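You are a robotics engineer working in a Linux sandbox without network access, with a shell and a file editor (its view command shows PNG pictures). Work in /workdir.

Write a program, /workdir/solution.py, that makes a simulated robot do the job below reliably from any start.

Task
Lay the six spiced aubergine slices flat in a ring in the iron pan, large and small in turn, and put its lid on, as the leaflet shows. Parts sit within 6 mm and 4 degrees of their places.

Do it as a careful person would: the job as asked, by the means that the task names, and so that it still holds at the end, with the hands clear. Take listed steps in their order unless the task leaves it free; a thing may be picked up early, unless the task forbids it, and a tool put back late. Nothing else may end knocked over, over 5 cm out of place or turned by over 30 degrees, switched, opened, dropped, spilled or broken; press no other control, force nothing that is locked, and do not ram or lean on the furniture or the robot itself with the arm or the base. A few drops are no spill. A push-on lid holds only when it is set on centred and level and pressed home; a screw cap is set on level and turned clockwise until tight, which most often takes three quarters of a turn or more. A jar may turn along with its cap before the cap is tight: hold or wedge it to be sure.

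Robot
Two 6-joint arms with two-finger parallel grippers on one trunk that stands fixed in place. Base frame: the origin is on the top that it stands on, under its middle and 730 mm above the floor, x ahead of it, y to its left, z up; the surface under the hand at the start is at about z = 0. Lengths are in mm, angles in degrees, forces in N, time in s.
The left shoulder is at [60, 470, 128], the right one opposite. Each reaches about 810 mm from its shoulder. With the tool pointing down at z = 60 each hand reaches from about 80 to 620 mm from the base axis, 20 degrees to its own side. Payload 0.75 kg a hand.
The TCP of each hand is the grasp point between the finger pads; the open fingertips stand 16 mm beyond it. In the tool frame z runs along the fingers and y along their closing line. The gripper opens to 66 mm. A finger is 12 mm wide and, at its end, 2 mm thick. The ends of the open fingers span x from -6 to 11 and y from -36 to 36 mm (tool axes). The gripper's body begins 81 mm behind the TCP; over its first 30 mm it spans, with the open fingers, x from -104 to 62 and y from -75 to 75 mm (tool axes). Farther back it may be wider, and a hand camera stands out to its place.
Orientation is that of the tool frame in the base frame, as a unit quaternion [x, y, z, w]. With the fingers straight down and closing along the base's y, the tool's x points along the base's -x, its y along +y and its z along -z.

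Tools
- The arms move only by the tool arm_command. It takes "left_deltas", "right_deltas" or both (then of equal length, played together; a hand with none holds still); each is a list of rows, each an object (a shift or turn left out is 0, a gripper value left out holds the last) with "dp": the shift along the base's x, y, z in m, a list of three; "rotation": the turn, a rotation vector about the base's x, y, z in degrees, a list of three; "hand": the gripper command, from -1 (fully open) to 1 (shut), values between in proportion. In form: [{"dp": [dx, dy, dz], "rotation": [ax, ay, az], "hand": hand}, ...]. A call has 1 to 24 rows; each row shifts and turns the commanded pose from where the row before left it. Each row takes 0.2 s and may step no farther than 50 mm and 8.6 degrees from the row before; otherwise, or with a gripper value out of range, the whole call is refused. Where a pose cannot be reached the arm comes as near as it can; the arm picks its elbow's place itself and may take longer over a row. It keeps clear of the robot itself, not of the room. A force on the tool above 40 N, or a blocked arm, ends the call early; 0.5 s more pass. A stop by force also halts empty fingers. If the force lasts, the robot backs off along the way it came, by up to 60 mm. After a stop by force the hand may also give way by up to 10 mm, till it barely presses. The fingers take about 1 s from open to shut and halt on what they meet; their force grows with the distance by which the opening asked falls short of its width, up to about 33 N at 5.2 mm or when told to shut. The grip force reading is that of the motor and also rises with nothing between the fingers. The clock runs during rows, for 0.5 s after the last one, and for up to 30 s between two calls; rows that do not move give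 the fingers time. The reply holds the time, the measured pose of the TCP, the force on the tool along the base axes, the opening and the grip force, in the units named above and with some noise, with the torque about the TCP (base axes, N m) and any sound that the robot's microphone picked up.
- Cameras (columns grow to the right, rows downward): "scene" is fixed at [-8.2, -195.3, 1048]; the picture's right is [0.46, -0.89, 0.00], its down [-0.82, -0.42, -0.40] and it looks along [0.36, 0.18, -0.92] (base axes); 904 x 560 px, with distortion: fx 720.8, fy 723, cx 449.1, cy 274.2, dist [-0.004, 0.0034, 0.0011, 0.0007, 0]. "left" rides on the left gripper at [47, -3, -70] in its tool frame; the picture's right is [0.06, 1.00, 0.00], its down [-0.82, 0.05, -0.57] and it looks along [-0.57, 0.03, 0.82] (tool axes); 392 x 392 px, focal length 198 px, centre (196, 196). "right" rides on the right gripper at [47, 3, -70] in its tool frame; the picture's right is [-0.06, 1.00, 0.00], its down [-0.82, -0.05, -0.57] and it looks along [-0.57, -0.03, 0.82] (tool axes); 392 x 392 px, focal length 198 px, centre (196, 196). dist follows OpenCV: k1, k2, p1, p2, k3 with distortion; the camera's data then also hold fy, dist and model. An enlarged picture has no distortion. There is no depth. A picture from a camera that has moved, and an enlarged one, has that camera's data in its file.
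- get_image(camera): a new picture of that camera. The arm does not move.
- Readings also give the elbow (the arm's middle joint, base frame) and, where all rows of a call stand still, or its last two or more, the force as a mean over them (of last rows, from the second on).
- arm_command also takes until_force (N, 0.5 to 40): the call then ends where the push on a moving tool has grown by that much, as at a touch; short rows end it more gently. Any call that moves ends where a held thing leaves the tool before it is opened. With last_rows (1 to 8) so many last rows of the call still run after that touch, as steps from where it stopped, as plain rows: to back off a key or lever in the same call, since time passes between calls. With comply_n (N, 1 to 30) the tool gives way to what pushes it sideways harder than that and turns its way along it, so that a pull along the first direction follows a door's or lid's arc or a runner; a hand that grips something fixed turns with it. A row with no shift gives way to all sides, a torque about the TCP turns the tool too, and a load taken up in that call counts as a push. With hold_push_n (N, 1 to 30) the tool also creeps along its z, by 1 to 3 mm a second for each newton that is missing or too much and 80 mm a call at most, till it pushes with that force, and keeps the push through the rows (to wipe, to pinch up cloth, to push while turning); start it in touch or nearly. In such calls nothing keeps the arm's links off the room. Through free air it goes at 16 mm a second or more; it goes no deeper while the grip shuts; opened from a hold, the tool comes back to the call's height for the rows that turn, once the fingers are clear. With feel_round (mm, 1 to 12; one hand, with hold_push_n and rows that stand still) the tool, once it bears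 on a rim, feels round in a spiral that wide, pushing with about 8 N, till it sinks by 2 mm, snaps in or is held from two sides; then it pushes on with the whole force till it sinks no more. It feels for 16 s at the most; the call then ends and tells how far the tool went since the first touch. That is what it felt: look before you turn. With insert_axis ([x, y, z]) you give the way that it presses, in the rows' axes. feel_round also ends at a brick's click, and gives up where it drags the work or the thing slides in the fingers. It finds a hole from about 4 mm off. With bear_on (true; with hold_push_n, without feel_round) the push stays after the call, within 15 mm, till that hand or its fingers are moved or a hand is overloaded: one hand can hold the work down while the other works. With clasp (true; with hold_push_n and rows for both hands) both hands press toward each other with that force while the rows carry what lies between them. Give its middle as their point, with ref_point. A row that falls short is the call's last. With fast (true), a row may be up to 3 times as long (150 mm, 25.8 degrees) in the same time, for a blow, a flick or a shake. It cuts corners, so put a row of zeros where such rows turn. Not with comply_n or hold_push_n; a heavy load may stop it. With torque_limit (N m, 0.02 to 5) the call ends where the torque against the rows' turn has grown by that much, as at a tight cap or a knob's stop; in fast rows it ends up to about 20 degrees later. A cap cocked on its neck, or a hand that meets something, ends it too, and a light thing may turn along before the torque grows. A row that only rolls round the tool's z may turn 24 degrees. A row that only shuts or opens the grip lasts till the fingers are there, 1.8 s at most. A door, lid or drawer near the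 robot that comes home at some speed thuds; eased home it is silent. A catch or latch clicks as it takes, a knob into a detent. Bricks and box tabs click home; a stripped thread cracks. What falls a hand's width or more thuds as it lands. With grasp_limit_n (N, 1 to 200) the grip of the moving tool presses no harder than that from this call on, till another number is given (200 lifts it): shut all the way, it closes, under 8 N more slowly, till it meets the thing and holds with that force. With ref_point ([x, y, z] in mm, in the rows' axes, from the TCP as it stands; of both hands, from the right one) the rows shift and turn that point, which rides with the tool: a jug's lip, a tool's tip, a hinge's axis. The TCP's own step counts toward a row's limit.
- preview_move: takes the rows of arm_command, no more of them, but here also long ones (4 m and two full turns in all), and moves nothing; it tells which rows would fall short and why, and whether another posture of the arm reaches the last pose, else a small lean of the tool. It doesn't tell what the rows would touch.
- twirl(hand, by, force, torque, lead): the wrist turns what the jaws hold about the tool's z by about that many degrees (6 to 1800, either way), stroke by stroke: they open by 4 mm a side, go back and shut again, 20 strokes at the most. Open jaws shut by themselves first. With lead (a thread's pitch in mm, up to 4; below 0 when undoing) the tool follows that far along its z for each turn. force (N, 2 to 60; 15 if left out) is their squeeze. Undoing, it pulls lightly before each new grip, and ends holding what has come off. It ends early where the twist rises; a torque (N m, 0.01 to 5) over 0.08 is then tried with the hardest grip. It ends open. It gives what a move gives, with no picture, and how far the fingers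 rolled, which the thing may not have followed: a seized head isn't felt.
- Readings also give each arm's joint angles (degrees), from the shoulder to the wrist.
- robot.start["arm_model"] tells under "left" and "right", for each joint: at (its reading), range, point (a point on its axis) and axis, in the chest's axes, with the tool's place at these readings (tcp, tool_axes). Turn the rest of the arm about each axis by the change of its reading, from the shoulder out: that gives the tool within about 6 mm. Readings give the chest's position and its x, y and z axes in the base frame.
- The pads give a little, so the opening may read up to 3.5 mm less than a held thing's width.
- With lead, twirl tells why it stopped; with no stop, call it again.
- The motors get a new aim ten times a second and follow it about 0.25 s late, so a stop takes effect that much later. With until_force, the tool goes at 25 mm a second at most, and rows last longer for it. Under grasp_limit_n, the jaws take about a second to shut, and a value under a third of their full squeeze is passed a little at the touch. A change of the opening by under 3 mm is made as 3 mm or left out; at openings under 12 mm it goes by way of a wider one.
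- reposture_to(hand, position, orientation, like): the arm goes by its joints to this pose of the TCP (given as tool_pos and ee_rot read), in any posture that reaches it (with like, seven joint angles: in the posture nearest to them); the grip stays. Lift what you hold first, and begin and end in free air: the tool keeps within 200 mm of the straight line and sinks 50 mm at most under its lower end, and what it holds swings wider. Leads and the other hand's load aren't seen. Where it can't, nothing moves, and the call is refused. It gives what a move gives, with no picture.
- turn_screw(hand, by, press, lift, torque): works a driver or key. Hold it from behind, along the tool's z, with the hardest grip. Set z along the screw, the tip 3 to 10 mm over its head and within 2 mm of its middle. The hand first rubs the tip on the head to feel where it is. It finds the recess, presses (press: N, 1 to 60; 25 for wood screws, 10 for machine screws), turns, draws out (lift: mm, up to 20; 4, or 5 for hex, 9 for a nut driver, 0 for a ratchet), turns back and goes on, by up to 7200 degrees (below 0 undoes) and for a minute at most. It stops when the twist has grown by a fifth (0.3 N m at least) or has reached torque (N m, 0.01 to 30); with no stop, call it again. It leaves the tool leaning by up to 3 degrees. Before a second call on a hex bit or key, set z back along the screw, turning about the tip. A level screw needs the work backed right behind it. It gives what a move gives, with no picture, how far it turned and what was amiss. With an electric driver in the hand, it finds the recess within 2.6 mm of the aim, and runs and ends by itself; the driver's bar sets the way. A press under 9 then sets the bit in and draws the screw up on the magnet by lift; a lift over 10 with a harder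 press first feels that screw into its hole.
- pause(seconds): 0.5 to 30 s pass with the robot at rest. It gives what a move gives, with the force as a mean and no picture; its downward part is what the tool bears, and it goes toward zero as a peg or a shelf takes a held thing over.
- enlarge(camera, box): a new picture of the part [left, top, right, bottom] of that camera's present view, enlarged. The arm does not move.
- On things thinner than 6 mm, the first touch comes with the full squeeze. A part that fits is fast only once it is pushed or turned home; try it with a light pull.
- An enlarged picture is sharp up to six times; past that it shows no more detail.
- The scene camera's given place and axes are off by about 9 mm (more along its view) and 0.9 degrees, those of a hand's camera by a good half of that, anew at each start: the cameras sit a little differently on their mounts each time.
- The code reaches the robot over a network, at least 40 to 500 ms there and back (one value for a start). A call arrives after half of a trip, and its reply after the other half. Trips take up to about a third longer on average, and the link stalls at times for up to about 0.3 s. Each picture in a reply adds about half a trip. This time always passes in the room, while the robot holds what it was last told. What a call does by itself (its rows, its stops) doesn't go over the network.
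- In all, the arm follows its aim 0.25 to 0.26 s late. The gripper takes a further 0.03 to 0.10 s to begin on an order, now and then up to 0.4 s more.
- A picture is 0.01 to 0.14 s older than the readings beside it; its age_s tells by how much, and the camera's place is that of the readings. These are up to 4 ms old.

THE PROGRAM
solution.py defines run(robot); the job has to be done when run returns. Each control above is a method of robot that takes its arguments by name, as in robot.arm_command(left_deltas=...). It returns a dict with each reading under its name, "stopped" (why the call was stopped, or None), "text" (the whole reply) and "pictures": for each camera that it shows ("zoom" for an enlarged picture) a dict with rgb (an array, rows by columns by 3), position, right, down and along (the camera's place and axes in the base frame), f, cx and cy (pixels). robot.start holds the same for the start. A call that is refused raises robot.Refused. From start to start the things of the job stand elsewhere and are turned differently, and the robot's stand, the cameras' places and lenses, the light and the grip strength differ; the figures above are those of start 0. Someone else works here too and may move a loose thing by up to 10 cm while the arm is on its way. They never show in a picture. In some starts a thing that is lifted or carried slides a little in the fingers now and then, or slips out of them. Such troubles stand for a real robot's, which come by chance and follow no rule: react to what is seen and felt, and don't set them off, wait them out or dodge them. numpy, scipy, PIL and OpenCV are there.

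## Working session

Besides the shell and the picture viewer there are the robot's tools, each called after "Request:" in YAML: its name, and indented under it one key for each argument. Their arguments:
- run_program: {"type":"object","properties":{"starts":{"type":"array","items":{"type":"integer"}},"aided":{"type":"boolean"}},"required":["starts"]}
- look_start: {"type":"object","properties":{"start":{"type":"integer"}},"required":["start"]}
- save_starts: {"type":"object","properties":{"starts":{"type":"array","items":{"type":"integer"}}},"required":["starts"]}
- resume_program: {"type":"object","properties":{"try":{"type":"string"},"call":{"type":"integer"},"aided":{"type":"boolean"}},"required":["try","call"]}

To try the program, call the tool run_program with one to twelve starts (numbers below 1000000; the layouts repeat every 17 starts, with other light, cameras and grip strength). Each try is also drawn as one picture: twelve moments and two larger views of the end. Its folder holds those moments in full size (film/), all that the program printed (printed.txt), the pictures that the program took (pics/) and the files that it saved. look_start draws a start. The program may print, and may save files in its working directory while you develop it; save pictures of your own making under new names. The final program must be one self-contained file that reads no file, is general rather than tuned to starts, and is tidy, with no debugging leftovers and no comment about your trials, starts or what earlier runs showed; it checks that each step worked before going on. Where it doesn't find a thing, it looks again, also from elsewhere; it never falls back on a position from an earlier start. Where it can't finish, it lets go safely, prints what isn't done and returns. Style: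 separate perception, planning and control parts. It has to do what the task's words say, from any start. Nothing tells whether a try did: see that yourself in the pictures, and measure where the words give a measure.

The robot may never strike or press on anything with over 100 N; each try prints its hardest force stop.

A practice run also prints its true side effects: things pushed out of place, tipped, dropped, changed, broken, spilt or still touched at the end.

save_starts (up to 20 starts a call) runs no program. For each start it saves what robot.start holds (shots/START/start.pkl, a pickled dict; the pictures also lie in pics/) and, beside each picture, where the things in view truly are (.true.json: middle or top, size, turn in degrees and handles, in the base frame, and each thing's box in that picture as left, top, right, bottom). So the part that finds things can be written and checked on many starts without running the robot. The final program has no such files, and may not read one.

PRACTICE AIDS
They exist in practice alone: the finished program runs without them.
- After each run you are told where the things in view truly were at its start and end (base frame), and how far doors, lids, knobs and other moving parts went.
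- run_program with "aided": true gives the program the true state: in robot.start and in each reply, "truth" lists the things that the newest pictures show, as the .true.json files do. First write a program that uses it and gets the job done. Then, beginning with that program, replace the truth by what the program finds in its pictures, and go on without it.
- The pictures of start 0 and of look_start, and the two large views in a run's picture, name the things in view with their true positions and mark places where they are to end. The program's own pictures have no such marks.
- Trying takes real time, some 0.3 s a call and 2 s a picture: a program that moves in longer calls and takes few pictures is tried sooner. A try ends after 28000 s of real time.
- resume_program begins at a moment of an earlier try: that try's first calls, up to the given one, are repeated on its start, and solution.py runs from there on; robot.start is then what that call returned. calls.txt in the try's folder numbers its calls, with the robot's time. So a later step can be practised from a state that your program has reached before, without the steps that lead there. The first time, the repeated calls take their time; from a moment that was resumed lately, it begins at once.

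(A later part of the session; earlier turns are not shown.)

Request:
run_program:
  starts: [344,345,346,347,348,349,321,326]
  aided: true

```text
start 344: the program ran to its end; ended at 642 s after 347 calls; force stops 0; side effects: none; picture: runs/026_start344/film.png
truly, at the start (base frame, mm): iron pan middle [356.0, 0.0, 37.0], turned -90.0 degrees; large spiced slice middle [263.0, 297.0, 25.0], turned -90.0 degrees; small spiced slice middle [263.0, 213.0, 25.0], turned -20.0 degrees; large spiced slice middle [351.0, 213.0, 25.0], turned 50.0 degrees; small spiced slice middle [439.0, 297.0, 25.0], turned 120.0 degrees; large spiced slice middle [439.0, 213.0, 25.0], turned -170.0 degrees; small spiced slice middle [351.0, 297.0, 25.0], turned -100.0 degrees; domed pan lid middle [387.0, -355.0, 43.0], turned -91.0 degrees; red towel middle [271.0, 478.0, 25.0], its own corners [[364.0, 406.0, 1.0], [257.0, 498.0, 1.0], [221.0, 412.0, 1.0], [352.0, 522.0, 1.0]], 21% lying open; slice tray middle [351.0, 255.0, 18.0], turned -90.0 degrees
truly, at the end (base frame, mm): iron pan middle [356.0, 0.0, 37.0], turned -90.0 degrees; large spiced slice middle [410.0, 33.0, 25.0], turned -51.0 degrees; small spiced slice middle [354.0, 64.0, 25.0], turned 19.0 degrees; large spiced slice middle [356.0, -63.0, 25.0], turned 25.0 degrees; small spiced slice middle [413.0, -29.0, 25.0], turned 39.0 degrees; large spiced slice middle [300.0, 34.0, 25.0], turned 137.0 degrees; small spiced slice middle [300.0, -31.0, 25.0], turned -134.0 degrees; domed pan lid middle [355.0, 2.0, 87.0], turned -34.0 degrees; red towel middle [271.0, 478.0, 25.0], its own corners [[364.0, 406.0, 1.0], [257.0, 498.0, 1.0], [221.0, 412.0, 1.0], [352.0, 522.0, 1.0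]], 21% lying open; slice tray middle [351.0, 255.0, 18.0], turned -90.0 degrees; white styling board middle [351.0, -20.0, 6.0], turned -90.0 degrees
FAULT drop Lid 0.95
Trouble: fake slip
FAULT mislay Lid [  3.9 -11.8   0. ]
Done.
TRUE [1.  1.7 2.1 3.4 2.  1.2] (array([-1.,  2.,  0.]), 0)
takes 9 warn 0   EST [0.6, 2.4, 2.9, 3.5, 2.5, 1.8] pan [348.5   3.6 -89. ] lid [-0.9  2.   0. ] [0. 0.]

start 345: the program ran to its end; ended at 436 s after 246 calls; force stops 0; side effects: none; picture: runs/026_start345/film.png
truly, at the start (base frame, mm): iron pan middle [336.0, 13.0, 37.0], turned -89.0 degrees; large spiced slice middle [239.0, 308.0, 25.0], turned -89.0 degrees; small spiced slice middle [240.0, 224.0, 25.0], turned -19.0 degrees; large spiced slice middle [328.0, 226.0, 25.0], turned 51.0 degrees; small spiced slice middle [414.0, 311.0, 25.0], turned 121.0 degrees; large spiced slice middle [416.0, 227.0, 25.0], turned -169.0 degrees; small spiced slice middle [327.0, 310.0, 25.0], turned -99.0 degrees; domed pan lid middle [344.0, -324.0, 43.0], turned 84.0 degrees; red towel middle [271.0, 478.0, 25.0], its own corners [[364.0, 406.0, 1.0], [257.0, 498.0, 1.0], [221.0, 412.0, 1.0], [352.0, 522.0, 1.0]], 21% lying open; slice tray middle [327.0, 268.0, 18.0], turned -89.0 degrees
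truly, at the end (base frame, mm): iron pan middle [336.0, 13.0, 37.0], turned -89.0 degrees; large spiced slice middle [281.0, 44.0, 25.0], turned -104.0 degrees; small spiced slice middle [394.0, -19.0, 25.0], turned -65.0 degrees; large spiced slice middle [392.0, 46.0, 25.0], turned -28.0 degrees; small spiced slice middle [282.0, -19.0, 25.0], turned 89.0 degrees; large spiced slice middle [337.0, -50.0, 25.0], turned 159.0 degrees; small spiced slice middle [335.0, 77.0, 25.0], turned -84.0 degrees; domed pan lid middle [333.0, 11.0, 87.0], turned 138.0 degrees; red towel middle [271.0, 478.0, 25.0], its own corners [[364.0, 406.0, 1.0], [257.0, 498.0, 1.0], [221.0, 412.0, 1.0], [352.0, 522.0, 1.0]], 21% lying open; slice tray middle [327.0, 268.0, 18.0], turned -89.0 degrees; white styling board middle [332.0, -7.0, 6.0], turned -89.0 degrees
FAULT drop Lid 0.95
Trouble: fake slip
FAULT mislay Lid [21.  16.5  0. ]
Done.
TRUE [1.  1.1 1.  2.2 0.1 1.3] (array([-3., -2.,  0.]), 0)
takes 9 warn 0   EST [0.9, 1.2, 1.2, 1.9, 1.4, 0.9] pan [334.   10.3 -88.6] lid [-3.1 -1.3  0. ] [-0. -0.]

start 346: the program ran to its end; ended at 445 s after 242 calls; force stops 0; side effects: none; picture: runs/026_start346/film.png
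truly, at the start (base frame, mm): iron pan middle [332.0, -7.0, 37.0], turned -90.0 degrees; large spiced slice middle [251.0, 271.0, 25.0], turned -89.0 degrees; small spiced slice middle [252.0, 187.0, 25.0], turned -19.0 degrees; large spiced slice middle [340.0, 188.0, 25.0], turned 51.0 degrees; small spiced slice middle [427.0, 273.0, 25.0], turned 121.0 degrees; large spiced slice middle [427.0, 189.0, 25.0], turned -169.0 degrees; small spiced slice middle [339.0, 272.0, 25.0], turned -99.0 degrees; domed pan lid middle [339.0, -333.0, 43.0], turned 166.0 degrees; red towel middle [271.0, 428.0, 25.0], its own corners [[364.0, 356.0, 1.0], [257.0, 448.0, 1.0], [221.0, 362.0, 1.0], [352.0, 472.0, 1.0]], 21% lying open; slice tray middle [339.0, 230.0, 18.0], turned -89.0 degrees
truly, at the end (base frame, mm): iron pan middle [332.0, -7.0, 37.0], turned -90.0 degrees; large spiced slice middle [388.0, 26.0, 25.0], turned -162.0 degrees; small spiced slice middle [388.0, -37.0, 25.0], turned -60.0 degrees; large spiced slice middle [332.0, -72.0, 25.0], turned 32.0 degrees; small spiced slice middle [331.0, 58.0, 25.0], turned 111.0 degrees; large spiced slice middle [276.0, 25.0, 25.0], turned -172.0 degrees; small spiced slice middle [277.0, -40.0, 25.0], turned -121.0 degrees; domed pan lid middle [334.0, -8.0, 87.0], turned -145.0 degrees; red towel middle [271.0, 428.0, 25.0], its own corners [[364.0, 356.0, 1.0], [257.0, 448.0, 1.0], [221.0, 362.0, 1.0], [352.0, 472.0, 1.0]], 21% lying open; slice tray middle [340.0, 231.0, 18.0], turned -89.0 degrees; white styling board middle [342.0, -45.0, 6.0], turned -89.0 degrees; pan leaflet middle [646.0, -70.0, 133.0], turned -90.0 degrees
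FAULT drop Lid 0.94
Trouble: fake slip
FAULT mislay Lid [23.5 -5.9  0. ]
Done.
TRUE [1.  1.2 0.6 2.1 1.4 1.1] (array([ 2., -1.,  0.]), 0)
takes 9 warn 0   EST [1.5, 1.8, 1.2, 2.4, 2.0, 1.5] pan [328.5  -5.5 -89.8] lid [ 1.  -0.1 -0. ] [-0. -0.]

start 347: the program ran to its end; ended at 425 s after 223 calls; force stops 0; side effects: none; picture: runs/026_start347/film.png
truly, at the start (base frame, mm): iron pan middle [343.0, 70.0, 37.0], turned -91.0 degrees; large spiced slice middle [257.0, 368.0, 25.0], turned -91.0 degrees; small spiced slice middle [255.0, 284.0, 25.0], turned -21.0 degrees; large spiced slice middle [343.0, 283.0, 25.0], turned 49.0 degrees; small spiced slice middle [433.0, 365.0, 25.0], turned 119.0 degrees; large spiced slice middle [431.0, 281.0, 25.0], turned -171.0 degrees; small spiced slice middle [345.0, 366.0, 25.0], turned -101.0 degrees; domed pan lid middle [274.0, -248.0, 43.0], turned -55.0 degrees; slice tray middle [344.0, 325.0, 18.0], turned -91.0 degrees; red towel middle [271.0, 528.0, 25.0], its own corners [[364.0, 456.0, 1.0], [257.0, 548.0, 1.0], [221.0, 462.0, 1.0], [352.0, 572.0, 1.0]], 21% lying open
truly, at the end (base frame, mm): iron pan middle [343.0, 70.0, 37.0], turned -91.0 degrees; large spiced slice middle [400.0, 102.0, 25.0], turned -62.0 degrees; small spiced slice middle [288.0, 40.0, 25.0], turned -36.0 degrees; large spiced slice middle [342.0, 6.0, 25.0], turned 8.0 degrees; small spiced slice middle [344.0, 135.0, 25.0], turned 136.0 degrees; large spiced slice middle [288.0, 103.0, 25.0], turned 143.0 degrees; small spiced slice middle [397.0, 36.0, 25.0], turned 177.0 degrees; domed pan lid middle [343.0, 69.0, 87.0], turned -43.0 degrees; slice tray middle [344.0, 325.0, 18.0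], turned -91.0 degrees; red towel middle [271.0, 528.0, 25.0], its own corners [[364.0, 456.0, 1.0], [257.0, 548.0, 1.0], [221.0, 462.0, 1.0], [352.0, 572.0, 1.0]], 21% lying open; white styling board middle [338.0, 50.0, 6.0], turned -91.0 degrees
FAULT drop Lid 1.0
Trouble: fake slip
FAULT mislay Lid [ 11.2 -12.2   0. ]
Done.
TRUE [0.1 1.4 0.1 1.3 1.  1.4] (array([ 0., -1.,  0.]), 0)
takes 9 warn 0   EST [0.2, 2.6, 1.9, 0.3, 3.1, 1.3] pan [352.2  66.4 -92.2] lid [-1.1 -0.5 -0. ] [ 0. -0.]

start 348: the program ran to its end; ended at 499 s after 241 calls; force stops 0; side effects: none; picture: runs/026_start348/film.png
truly, at the start (base frame, mm): iron pan middle [337.0, 17.0, 37.0], turned -89.0 degrees; large spiced slice middle [237.0, 311.0, 25.0], turned -89.0 degrees; small spiced slice middle [239.0, 227.0, 25.0], turned -19.0 degrees; large spiced slice middle [327.0, 230.0, 25.0], turned 51.0 degrees; small spiced slice middle [412.0, 316.0, 25.0], turned 121.0 degrees; large spiced slice middle [414.0, 232.0, 25.0], turned -169.0 degrees; small spiced slice middle [325.0, 313.0, 25.0], turned -99.0 degrees; domed pan lid middle [361.0, -282.0, 43.0], turned -107.0 degrees; red towel middle [271.0, 478.0, 25.0], its own corners [[364.0, 406.0, 1.0], [257.0, 498.0, 1.0], [221.0, 412.0, 1.0], [352.0, 522.0, 1.0]], 21% lying open; slice tray middle [326.0, 272.0, 18.0], turned -89.0 degrees
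truly, at the end (base frame, mm): iron pan middle [337.0, 17.0, 37.0], turned -89.0 degrees; large spiced slice middle [281.0, 48.0, 25.0], turned -103.0 degrees; small spiced slice middle [393.0, -12.0, 25.0], turned -59.0 degrees; large spiced slice middle [392.0, 49.0, 25.0], turned 102.0 degrees; small spiced slice middle [282.0, -16.0, 25.0], turned 90.0 degrees; large spiced slice middle [338.0, -47.0, 25.0], turned 165.0 degrees; small spiced slice middle [336.0, 80.0, 25.0], turned -68.0 degrees; domed pan lid middle [337.0, 13.0, 87.0], turned -56.0 degrees; red towel middle [271.0, 478.0, 25.0], its own corners [[364.0, 406.0, 1.0], [257.0, 498.0, 1.0], [221.0, 412.0, 1.0], [352.0, 522.0, 1.0]], 21% lying open; slice tray middle [326.0, 272.0, 18.0], turned -89.0 degrees; white styling board middle [333.0, -3.0, 6.0], turned -89.0 degrees
FAULT drop Lid 0.99
Trouble: fake slip
FAULT mislay Lid [-7.  11.3  0. ]
Done.
TRUE [0.1 1.  0.  2.  1.  0.1] (array([ 0., -4.,  0.]), 0)
takes 9 warn 0   EST [1.4, 1.0, 1.8, 2.6, 0.4, 1.2] pan [331.1  14.4 -87.7] lid [-0.3 -3.5 -0.1] [-0. -0.]

start 349: the program ran to its end; ended at 451 s after 243 calls; force stops 0; side effects: none; picture: runs/026_start349/film.png
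truly, at the start (base frame, mm): iron pan middle [347.0, -27.0, 37.0], turned -91.0 degrees; large spiced slice middle [260.0, 271.0, 25.0], turned -91.0 degrees; small spiced slice middle [259.0, 188.0, 25.0], turned -21.0 degrees; large spiced slice middle [347.0, 186.0, 25.0], turned 49.0 degrees; small spiced slice middle [436.0, 268.0, 25.0], turned 119.0 degrees; large spiced slice middle [434.0, 184.0, 25.0], turned -171.0 degrees; small spiced slice middle [348.0, 270.0, 25.0], turned -101.0 degrees; domed pan lid middle [285.0, -342.0, 43.0], turned -87.0 degrees; white styling board middle [342.0, -47.0, 6.0], turned -91.0 degrees; red towel middle [271.0, 428.0, 25.0], its own corners [[364.0, 356.0, 1.0], [257.0, 448.0, 1.0], [221.0, 362.0, 1.0], [351.0, 473.0, 1.0]], 21% lying open; slice tray middle [347.0, 228.0, 18.0], turned -91.0 degrees; pan leaflet middle [646.0, -70.0, 133.0], turned -90.0 degrees
truly, at the end (base frame, mm): iron pan middle [347.0, -27.0, 37.0], turned -91.0 degrees; large spiced slice middle [292.0, 9.0, 25.0], turned -104.0 degrees; small spiced slice middle [292.0, -59.0, 25.0], turned -42.0 degrees; large spiced slice middle [403.0, 4.0, 25.0], turned 85.0 degrees; small spiced slice middle [404.0, -59.0, 25.0], turned 54.0 degrees; large spiced slice middle [345.0, -90.0, 25.0], turned 163.0 degrees; small spiced slice middle [349.0, 37.0, 25.0], turned -72.0 degrees; domed pan lid middle [344.0, -27.0, 87.0], turned -53.0 degrees; red towel middle [271.0, 428.0, 25.0], its own corners [[364.0, 356.0, 1.0], [257.0, 448.0, 1.0], [221.0, 362.0, 1.0], [351.0, 473.0, 1.0]], 21% lying open; slice tray middle [347.0, 228.0, 18.0], turned -91.0 degrees; white styling board middle [342.0, -47.0, 6.0], turned -91.0 degrees;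 pan leaflet middle [646.0, -70.0, 133.0], turned -90.0 degrees
FAULT drop Lid 0.98
Trouble: fake slip
FAULT mislay Lid [ 13.2 -24.1   0. ]
Done.
TRUE [1.3 0.  3.  2.3 0.9 1.4] (array([-3.,  0.,  0.]), 0)
takes 9 warn 0   EST [1.3, 1.3, 4.0, 3.1, 2.1, 0.6] pan [339.7 -26.2 -90.1] lid [-2.6  0.9 -0.1] [-0.  0.]

start 321: the program ran to its end; ended at 1157 s after 578 calls; force stops 0; side effects: none; picture: runs/026_start321/film.png
truly, at the start (base frame, mm): iron pan middle [356.0, 0.0, 37.0], turned -90.0 degrees; large spiced slice middle [263.0, 297.0, 25.0], turned -90.0 degrees; small spiced slice middle [263.0, 213.0, 25.0], turned -20.0 degrees; large spiced slice middle [351.0, 213.0, 25.0], turned 50.0 degrees; small spiced slice middle [439.0, 297.0, 25.0], turned 120.0 degrees; large spiced slice middle [439.0, 213.0, 25.0], turned -170.0 degrees; small spiced slice middle [351.0, 297.0, 25.0], turned -100.0 degrees; domed pan lid middle [327.0, -319.0, 43.0], turned -153.0 degrees; white styling board middle [351.0, -20.0, 6.0], turned -90.0 degrees; red towel middle [271.0, 478.0, 25.0], its own corners [[364.0, 406.0, 1.0], [257.0, 498.0, 1.0], [221.0, 412.0, 1.0], [352.0, 522.0, 1.0]], 21% lying open; slice tray middle [351.0, 255.0, 18.0], turned -90.0 degrees; pan leaflet middle [648.0, -7.0, 133.0], turned -89.0 degrees
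truly, at the end (base frame, mm): iron pan middle [356.0, 0.0, 37.0], turned -90.0 degrees; large spiced slice middle [411.0, 31.0, 25.0], turned -41.0 degrees; small spiced slice middle [413.0, -31.0, 25.0], turned -57.0 degrees; large spiced slice middle [356.0, -65.0, 25.0], turned 30.0 degrees; small spiced slice middle [357.0, 64.0, 25.0], turned -170.0 degrees; large spiced slice middle [301.0, 30.0, 25.0], turned -156.0 degrees; small spiced slice middle [301.0, -32.0, 25.0], turned -125.0 degrees; domed pan lid middle [356.0, -4.0, 87.0], turned -104.0 degrees; red towel middle [271.0, 478.0, 25.0], its own corners [[364.0, 406.0, 1.0], [257.0, 498.0, 1.0], [221.0, 412.0, 1.0], [352.0, 522.0, 1.0]], 21% lying open; slice tray middle [351.0, 255.0, 18.0], turned -90.0 degrees; white styling board middle [351.0, -20.0, 6.0], turned -90.0 degrees
FAULT drop Lid 1.0
Trouble: fake slip
FAULT mislay Lid [5.  9.8 0. ]
Done.
TRUE [1.  1.1 2.  1.9 1.  0.4] (array([ 0., -4.,  0.]), 0)
takes 9 warn 0   EST [1.0, 0.8, 0.1, 3.4, 2.6, 0.7] pan [357.3   2.3 -89.4] lid [ 0.1 -3.1  0.1] [ 0. -0.]

start 326: the program ran to its end; ended at 497 s after 274 calls; force stops 0; side effects: none; picture: runs/026_start326/film.png
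truly, at the start (base frame, mm): iron pan middle [334.0, 21.0, 37.0], turned -93.0 degrees; large spiced slice middle [254.0, 322.0, 25.0], turned -93.0 degrees; small spiced slice middle [251.0, 238.0, 25.0], turned -23.0 degrees; large spiced slice middle [339.0, 234.0, 25.0], turned 47.0 degrees; small spiced slice middle [430.0, 314.0, 25.0], turned 117.0 degrees; large spiced slice middle [426.0, 230.0, 25.0], turned -173.0 degrees; small spiced slice middle [342.0, 318.0, 25.0], turned -103.0 degrees; domed pan lid middle [286.0, -314.0, 43.0], turned 90.0 degrees; slice tray middle [340.0, 276.0, 18.0], turned -93.0 degrees; red towel middle [271.0, 478.0, 25.0], its own corners [[364.0, 406.0, 1.0], [257.0, 498.0, 1.0], [221.0, 412.0, 1.0], [352.0, 522.0, 1.0]], 21% lying open
truly, at the end (base frame, mm): iron pan middle [334.0, 21.0, 37.0], turned -93.0 degrees; large spiced slice middle [280.0, 56.0, 25.0], turned -117.0 degrees; small spiced slice middle [389.0, -13.0, 25.0], turned -73.0 degrees; large spiced slice middle [331.0, -43.0, 25.0], turned 25.0 degrees; small spiced slice middle [336.0, 85.0, 25.0], turned 110.0 degrees; large spiced slice middle [390.0, 51.0, 25.0], turned -151.0 degrees; small spiced slice middle [279.0, -9.0, 25.0], turned -136.0 degrees; domed pan lid middle [336.0, 20.0, 87.0], turned 130.0 degrees; red towel middle [271.0, 478.0, 25.0], its own corners [[364.0, 406.0, 1.0], [257.0, 498.0, 1.0], [221.0, 412.0, 1.0], [352.0, 522.0, 1.0]], 21% lying open; slice tray middle [340.0, 276.0, 18.0], turned -93.0 degrees
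FAULT drop Lid 0.99
Trouble: fake slip
FAULT mislay Lid [-12.6   2.8   0. ]
Trouble: it is no longer there
Done.
TRUE [0.4 1.4 0.4 1.6 1.4 2.2] (array([ 2., -1.,  0.]), 0)
takes 10 warn 0   EST [0.9, 1.5, 1.5, 1.7, 1.6, 2.2] pan [334.2  19.  -92.7] lid [ 1.7 -0.9 -0. ] [-0.  0.]
```

```bash
cd /workdir; grep -E "pic |TAKE|>>" runs/026_start321/dev.txt | sed -n '50,250p' | sed -E 's/ d \[[^]]*\]//; s/ (lar|sma):[0-9.\/]+//g' | cut -c1-110
```

```text
  pic 42 t=308 r [ 329.8 -317.5  139.2] n=6 Lid:0.64/0.98
  pic 43 t=311 r [ 332.1 -316.1   95.9] n=6 Lid:0.52/0.98
>> FAULT drop Lid 1.0
>> Trouble: fake slip
  pic 44 t=338 r [319.4 -65.7 226.8] n=6 Lid:0.72/0.67
  pic 45 t=341 r [311.9 -96.7 224.1] n=6 Pan:0.50/0.83
  pic 46 t=346 r [316.4 -26.1 157.8] n=6 Lid:0.53/0.70 Pan:0.35/0.84
  pic 47 t=352 r [360.1 -47.7 162.4] n=6 Lid:0.50/0.82 Pan:0.43/0.76
  pic 48 t=357 r [ 301.6 -107.3  240.9] n=6 Pan:0.54/0.94
  pic 49 t=362 r [ 345.4 -132.7  235.7] n=6 Pan:0.57/0.80
  pic 50 t=366 r [ 320.9 -125.2  239. ] n=6 Pan:0.67/0.86
  pic 51 t=371 r [ 289.2 -328.4  227.8] n=6
  pic 52 t=374 r [ 267.2 -349.4  234.8] n=6
  pic 53 t=378 r [ 370.4 -265.5  222.1] n=6 Pan:0.17/0.85
  pic 54 t=382 r [ 220.3 -200.3  236.3] n=6 Pan:0.85/0.73
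  pic 55 t=387 r [ 378.5 -416.   223.9] n=6 
  pic 56 t=392 r [311.4 -96.4 224.3] n=6 Pan:0.80/0.78
  pic 57 t=396 r [ 198.6 -102.8  228.9] n=6 Lid:0.79/0.72 Pan:0.41/0.85
  pic 58 t=401 r [ 301.9 -109.4  234.5] n=6 Pan:0.53/0.97
  pic 59 t=406 r [ 346.6 -138.1  234.5] n=6 Pan:0.56/0.88
  pic 60 t=410 r [ 320.4 -128.2  239.5] n=6 Pan:0.63/0.95
  pic 61 t=414 r [ 286.8 -324.5  227.2] n=6
  pic 62 t=417 r [ 267.7 -350.8  233.4] n=6
  pic 63 t=421 r [ 371.6 -267.6  221.5] n=6 Pan:0.17/0.73
  pic 64 t=425 r [ 219.1 -199.7  236.7] n=6 Lid:0.91/0.67 Pan:0.45/0.89
  pic 65 t=430 r [ 298.5 -109.6  237.8] n=6 Pan:0.52/0.94
  pic 66 t=435 r [ 347.1 -137.1  234.8] n=6 Pan:0.57/0.82
  pic 67 t=439 r [ 318.3 -127.8  238.8] n=6 Pan:0.61/0.95
  pic 68 t=444 r [ 290.7 -327.1  228.2] n=6
  pic 69 t=446 r [ 266.6 -349.3  233.3] n=6
  pic 70 t=450 r [ 368.4 -262.6  222.9] n=6 Pan:0.18/0.80
  pic 71 t=454 r [ 220.1 -201.2  238.3] n=6 Pan:0.86/0.72
  pic 72 t=458 r [ 377.  -418.   223.4] n=6 
  pic 73 t=464 r [312.4 -95.8 223.7] n=6 Pan:0.79/0.78
  pic 74 t=467 r [ 197.2 -103.5  229.3] n=6 Lid:0.79/0.71 Pan:0.41/0.88
  pic 75 t=472 r [ 303.7 -109.7  234.6] n=6 Pan:0.52/0.95
  pic 76 t=476 r [ 345.5 -137.8  234.5] n=6 Pan:0.56/0.89
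  pic 77 t=480 r [ 319.3 -126.6  240.3] n=6 Pan:0.62/0.95
  pic 78 t=485 r [ 289.  -325.2  228.6] n=6
  pic 79 t=488 r [ 268.3 -351.   234.3] n=6
  pic 80 t=491 r [ 369.6 -268.5  224.2] n=6 Pan:0.17/0.78
  pic 81 t=495 r [ 217.7 -199.2  236.7] n=6 Pan:0.86/0.74
  pic 82 t=500 r [ 376.5 -417.9  222.6] n=6 
  pic 83 t=505 r [314.8 -97.8 222.8] n=6 Lid:0.84/0.66 Pan:0.61/0.88
  pic 84 t=509 r [ 301.2 -102.9  241.2] n=6 Pan:0.55/0.93
  pic 85 t=515 r [ 345.1 -130.2  236.6] n=6 Pan:0.57/0.81
  pic 86 t=519 r [ 319.3 -122.8  240.1] n=6 Pan:0.66/0.87
  pic 87 t=523 r [ 286.7 -325.9  227.3] n=6
  pic 88 t=527 r [ 267.2 -351.1  233.6] n=6
  pic 89 t=530 r [ 371.4 -267.   225. ] n=6 Pan:0.17/0.76
  pic 90 t=534 r [ 217.5 -199.9  235.8] n=6 Lid:0.89/0.66 Pan:0.42/0.88
  pic 91 t=538 r [ 301.2 -108.   235.3] n=6 Pan:0.52/0.95
  pic 92 t=543 r [ 343.8 -136.6  235.9] n=6 Pan:0.57/0.88
  pic 93 t=547 r [ 319.4 -128.   238.2] n=6 Pan:0.61/0.91
  pic 94 t=551 r [ 287.4 -325.7  224.9] n=6
  pic 95 t=555 r [ 266.9 -348.6  232.8] n=6
  pic 96 t=559 r [ 370.5 -267.8  223.8] n=6 Pan:0.16/0.81
  pic 97 t=563 r [ 220.9 -201.3  238.6] n=6 Lid:0.93/0.67 Pan:0.44/0.87
  pic 98 t=567 r [ 298.9 -106.6  235.2] n=6 Pan:0.52/0.97
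  pic 99 t=572 r [ 345.9 -135.6  236.4] n=6 Pan:0.57/0.86
  pic 100 t=577 r [ 320.4 -128.   238.5] n=6 Pan:0.61/0.94
  pic 101 t=581 r [ 287.6 -325.9  226.9] n=6
  pic 102 t=585 r [ 266.9 -348.5  234.6] n=6
  pic 103 t=588 r [ 370.2 -270.7  223.8] n=6 Pan:0.16/0.81
  pic 104 t=593 r [ 218.6 -198.9  236. ] n=6 Pan:0.85/0.72
  pic 105 t=598 r [ 377.4 -415.6  224.8] n=6 
  pic 106 t=604 r [315.8 -96.7 223.3] n=6 Pan:0.80/0.77
  pic 107 t=608 r [ 200.5 -104.7  226.6] n=6 Lid:0.79/0.72 Pan:0.40/0.81
  pic 108 t=614 r [ 300.4 -108.8  236. ] n=6 Pan:0.52/0.94
  pic 109 t=620 r [ 346.2 -137.2  235.6] n=6 Pan:0.57/0.86
  pic 110 t=624 r [ 318.9 -126.2  237. ] n=6 Pan:0.62/0.96
  pic 111 t=629 r [ 287.2 -325.8  227.8] n=6
  pic 112 t=633 r [ 268.2 -349.1  235.4] n=6
  pic 113 t=637 r [ 368.9 -268.8  224.2] n=6 Pan:0.17/0.81
  pic 114 t=641 r [ 221.9 -199.   234.5] n=6 Pan:0.85/0.75
  pic 115 t=647 r [ 377.2 -415.3  225.2] n=6 
  pic 116 t=652 r [314.5 -97.9 224.9] n=6 Pan:0.80/0.79
  pic 117 t=656 r [ 197.7 -103.4  227. ] n=6 Lid:0.79/0.71 Pan:0.41/0.83
  pic 118 t=662 r [ 300.4 -109.8  234.5] n=6 Pan:0.51/0.93
  pic 119 t=667 r [ 347.3 -135.8  236.4] n=6 Pan:0.57/0.81
  pic 120 t=672 r [ 320.2 -126.3  240.6] n=6 Pan:0.63/0.94
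  pic 121 t=676 r [ 286.3 -327.6  227.5] n=6
  pic 122 t=679 r [ 268.5 -351.   232.6] n=6
  pic 123 t=683 r [ 368.3 -265.9  222.1] n=6 Pan:0.17/0.74
  pic 124 t=686 r [ 219.2 -197.8  236. ] n=6 Lid:0.88/0.69 Pan:0.43/0.85
  pic 125 t=691 r [ 300.8 -106.1  237.5] n=6 Pan:0.52/0.98
  pic 126 t=696 r [ 346.6 -136.8  236.3] n=6 Pan:0.55/0.84
  pic 127 t=700 r [ 318.4 -128.7  237.4] n=6 Pan:0.60/0.94
  pic 128 t=704 r [ 288.6 -325.5  227.4] n=6
  pic 129 t=707 r [ 266.6 -349.   234.8] n=6
  pic 130 t=711 r [ 369.4 -267.3  222.5] n=6 Pan:0.17/0.76
  pic 131 t=714 r [ 221.4 -198.9  238.2] n=6 Pan:0.86/0.74
  pic 132 t=719 r [ 375.5 -417.8  226. ] n=6 
  pic 133 t=724 r [315.4 -95.9 223.2] n=6 Pan:0.80/0.78
  pic 134 t=727 r [ 199.5 -105.9  227.2] n=6 Lid:0.79/0.71 Pan:0.40/0.80
  pic 135 t=732 r [ 300.5 -108.3  235.1] n=6 Pan:0.51/0.94
  pic 136 t=736 r [ 344.3 -134.1  234.5] n=6 Pan:0.59/0.84
  pic 137 t=740 r [ 319.6 -128.4  240.2] n=6 Pan:0.61/0.93
  pic 138 t=743 r [ 288.2 -326.9  228.3] n=6
  pic 139 t=746 r [ 266.7 -349.3  233.6] n=6
  pic 140 t=749 r [ 371.9 -265.2  221.4] n=6 Pan:0.17/0.76
  pic 141 t=753 r [ 218.2 -199.6  237.8] n=6 Pan:0.86/0.72
  pic 142 t=758 r [ 376.1 -418.7  223.3] n=6 
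  pic 143 t=763 r [314.4 -97.6 223.9] n=6 Pan:0.80/0.78
  pic 144 t=766 r [ 198.4 -104.9  228.7] n=6 Lid:0.78/0.72 Pan:0.41/0.83
  pic 145 t=770 r [ 299.6 -107.3  234.9] n=6 Pan:0.51/0.93
  pic 146 t=775 r [ 347.2 -134.9  236.1] n=6 Pan:0.57/0.83
  pic 147 t=778 r [ 320.  -126.8  239.2] n=6 Pan:0.62/0.95
  pic 148 t=782 r [ 287.5 -327.3  227.6] n=6
  pic 149 t=785 r [ 266.9 -350.4  232.8] n=6
  pic 150 t=788 r [ 371.9 -267.3  222.6] n=6 Pan:0.17/0.79
  pic 151 t=792 r [ 217.3 -199.   235. ] n=6 Lid:0.88/0.68 Pan:0.43/0.88
  pic 152 t=796 r [ 302.4 -108.6  238.5] n=6 Pan:0.52/0.94
  pic 153 t=801 r [ 344.7 -137.7  236.7] n=6 Pan:0.58/0.85
  pic 154 t=804 r [ 321.1 -127.7  238.5] n=6 Pan:0.63/0.96
  pic 155 t=808 r [ 286.7 -325.3  228.6] n=6
  pic 156 t=811 r [ 268.1 -350.   232.4] n=6
  pic 157 t=815 r [ 371.9 -265.4  223.5] n=6 Pan:0.17/0.79
  pic 158 t=818 r [ 220.  -201.1  236.3] n=6 Pan:0.85/0.73
  pic 159 t=823 r [ 375.8 -417.5  224.2] n=6 
  pic 160 t=828 r [313.9 -95.7 225.2] n=6 Pan:0.80/0.77
  pic 161 t=831 r [ 197.  -103.9  227.2] n=6 Lid:0.79/0.71 Pan:0.41/0.82
  pic 162 t=836 r [ 301.1 -108.1  235.9] n=6 Pan:0.52/0.94
  pic 163 t=841 r [ 344.8 -136.8  236. ] n=6 Pan:0.57/0.88
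  pic 164 t=844 r [ 321.3 -126.9  239.1] n=6 Pan:0.62/0.93
  pic 165 t=848 r [ 289.5 -326.2  229.4] n=6
  pic 166 t=851 r [ 267.6 -349.7  232.7] n=6
  pic 167 t=854 r [ 368.3 -264.7  222.7] n=6 Pan:0.18/0.72
  pic 168 t=858 r [ 219.3 -201.6  235.3] n=6 Pan:0.85/0.76
  pic 169 t=863 r [ 377.5 -417.1  226.3] n=6 
  pic 170 t=868 r [315.1 -97.2 223.2] n=6 Lid:0.84/0.66 Pan:0.62/0.90
  pic 171 t=871 r [ 299.7 -106.   239.9] n=6 Pan:0.54/0.91
  pic 172 t=876 r [ 344.9 -130.3  235.9] n=6 Pan:0.58/0.83
  pic 173 t=880 r [ 321.7 -122.7  240.8] n=6 Pan:0.68/0.86
  pic 174 t=884 r [ 285.7 -326.8  228.6] n=6
  pic 175 t=887 r [ 267.2 -349.7  231.7] n=6
  pic 176 t=890 r [ 372.8 -265.6  220.2] n=6 Pan:0.16/0.83
  pic 177 t=894 r [ 218.8 -198.7  241.3] n=6 Pan:0.86/0.71
  pic 178 t=899 r [ 374.3 -416.9  223. ] n=6 
  pic 179 t=904 r [315.7 -98.6 223.3] n=6 Pan:0.80/0.78
  pic 180 t=907 r [ 199.7 -104.3  228.3] n=6 Lid:0.79/0.72 Pan:0.41/0.82
  pic 181 t=912 r [ 300.7 -105.9  234.9] n=6 Pan:0.51/0.98
  pic 182 t=917 r [ 345.  -136.7  235.8] n=6 Pan:0.57/0.87
  pic 183 t=920 r [ 321.5 -127.   240.1] n=6 Pan:0.61/0.96
  pic 184 t=925 r [ 287.7 -327.8  227.1] n=6
  pic 185 t=928 r [ 267.8 -349.7  235.5] n=6
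  pic 186 t=931 r [ 369.4 -266.3  222.6] n=6 Pan:0.17/0.76
  pic 187 t=934 r [ 220.1 -199.4  235.8] n=6 Lid:0.91/0.68 Pan:0.42/0.88
  pic 188 t=939 r [ 300.5 -109.   236.3] n=6 Pan:0.52/0.95
  pic 189 t=944 r [ 346.2 -136.5  234.4] n=6 Pan:0.57/0.90
  pic 190 t=948 r [ 318.9 -126.3  237.8] n=6 Pan:0.62/0.96
  pic 191 t=952 r [ 287.1 -326.7  227.9] n=6
  pic 192 t=955 r [ 268.3 -349.2  234.8] n=6
  pic 193 t=959 r [ 369.5 -266.2  222.6] n=6 Pan:0.17/0.76
  pic 194 t=962 r [ 220.2 -199.2  236.3] n=6 Pan:0.86/0.73
  pic 195 t=968 r [ 375.5 -415.7  225.7] n=6 
  pic 196 t=973 r [314.7 -97.  222.9] n=6 Pan:0.79/0.79
  pic 197 t=976 r [ 199.7 -104.5  228. ] n=6 Lid:0.79/0.73 Pan:0.40/0.83
  pic 198 t=981 r [ 301.  -107.6  233.8] n=6 Pan:0.54/0.94
  pic 199 t=986 r [ 344.9 -134.7  235.3] n=6 Pan:0.57/0.84
  pic 200 t=990 r [ 318.9 -127.   237.8] n=6 Pan:0.63/0.94
  pic 201 t=995 r [ 287.  -326.7  229.6] n=6
  pic 202 t=998 r [ 268.4 -350.5  233.9] n=6
  pic 203 t=1001 r [ 370.5 -267.9  221.1] n=6 Pan:0.17/0.78
  pic 204 t=1005 r [ 218.7 -198.9  237.8] n=6 Pan:0.86/0.74
  pic 205 t=1010 r [ 377.6 -418.2  224.9] n=6 
  pic 206 t=1015 r [313.1 -96.1 222.1] n=6 Pan:0.79/0.77
  pic 207 t=1018 r [ 199.7 -101.7  226.3] n=6 Lid:0.79/0.73 Pan:0.40/0.86
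  pic 208 t=1023 r [ 299.6 -108.4  235.8] n=6 Pan:0.52/0.95
  pic 209 t=1028 r [ 345.  -136.7  236.9] n=6 Pan:0.57/0.86
  pic 210 t=1032 r [ 320.9 -126.8  239.5] n=6 Pan:0.62/0.95
  pic 211 t=1036 r [ 287.2 -326.5  226.4] n=6
  pic 212 t=1039 r [ 267.5 -348.3  233.4] n=6
  pic 213 t=1042 r [ 369.4 -267.9  222.7] n=6 Pan:0.17/0.84
  pic 214 t=1046 r [ 222.  -199.6  237.4] n=6 Pan:0.86/0.74
  pic 215 t=1051 r [ 375.7 -414.2  226. ] n=6 
  pic 216 t=1056 r [316.4 -97.5 222.6] n=6 Pan:0.79/0.79
  pic 217 t=1060 r [ 199.1 -104.1  225.8] n=6 Lid:0.60/0.78 Pan:0.39/0.74
  pic 218 t=1064 r [ 304.  -105.8  224.3] n=6 Lid:0.89/0.75 Pan:0.50/0.95
TAKE Lid [352.4 -75.7  58.7  19.8  -1.4   0.   -0. ] lean 9 cost 0.3
  pic 219 t=1070 r [352.6 -94.2 175.3] n=6 Lid:0.59/0.86 Pan:0.23/0.89
  pic 220 t=1073 r [352.  -94.  137.1] n=6 Lid:0.52/0.73 Pan:0.19/0.97
>> FAULT mislay Lid [5.  9.8 0. ]
  pic 221 t=1086 r [360.   13.7 142.6] n=6 Pan:0.26/0.90 held [ 8.2 -0.9 46.7] [20.8 -1.4]
  pic 222 t=1089 r [361.9  14.4 130.9] n=6 Pan:0.20/0.97 held [ 8.2 -0.9 46.7] [20.8 -1.4]
  pic 223 t=1104 r [281.9 -42.7 221. ] n=6 Lid:0.83/0.68 Pan:0.49/0.89
  pic 224 t=1109 r [357.1 -81.8 222.4] n=6 Lid:0.85/0.71 Pan:0.51/0.94
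TAKE Lid [363.3  14.9  62.1  -0.    0.    0.   -0.3] lean 9 cost 0.0
  pic 225 t=1116 r [365.4  17.2 178.6] n=6 Pan:0.34/0.91
  pic 226 t=1119 r [364.4  15.4 139.7] n=6 Pan:0.20/0.94
  pic 227 t=1131 r [355.8   3.9 137.7] n=6 Pan:0.23/1.00 held [ 7.3  0.6 45.6] [-0.  0.]
  pic 228 t=1133 r [357.7   3.4 128.4] n=6 Pan:0.20/0.94 held [ 7.3  0.6 45.6] [-0.  0.]
  pic 229 t=1147 r [308.6 -34.2 240.9] n=6 Lid:0.85/0.90 Pan:0.81/0.80
  pic 230 t=1151 r [354.9 -62.2 241.6] n=6 Lid:0.84/0.75 Pan:0.66/0.68
>> Done.
```

```bash
cd /workdir/tmp; ./lim replay.py s.png 026_start321:44,47,48,49,50,57
```

```text
pic 44 r [319.5 -65.9 226.8] n=6 Lid:0.72/0.67 Pan:0.54/0.78 lar:0.65/0.85 lar:0.57/1.00 lar:0.85/1.00 sma:1.00/1.00 sma:1.00/1.00 sma:0.50/1.00
pic 47 r [360.  -47.7 162.4] n=6 Lid:0.49/0.81 Pan:0.43/0.74 lar:0.68/1.00 lar:0.55/1.00 lar:0.90/1.00 sma:1.00/0.95 sma:1.00/1.00 sma:0.68/1.00
pic 48 r [ 301.6 -107.3  240.9] n=6 Pan:0.53/0.95 lar:0.60/1.00 lar:1.00/1.00 sma:1.00/0.97 sma:1.00/1.00
pic 49 r [ 345.4 -132.7  235.8] n=6 Pan:0.58/0.79 lar:1.00/1.00 lar:1.00/1.00 sma:1.00/0.80 sma:1.00/1.00 sma:0.82/1.00
pic 50 r [ 320.9 -125.2  239. ] n=6 Pan:0.66/0.87 lar:0.38/0.87 lar:0.53/0.90 lar:1.00/1.00 sma:1.00/0.97 sma:0.85/1.00 sma:0.70/1.00
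pic 57 r [ 198.5 -102.8  229. ] n=6 Lid:0.79/0.72 Pan:0.41/0.83 lar:0.65/0.92 lar:0.40/0.94 lar:0.72/1.00 sma:1.00/1.00 sma:0.53/1.00
```

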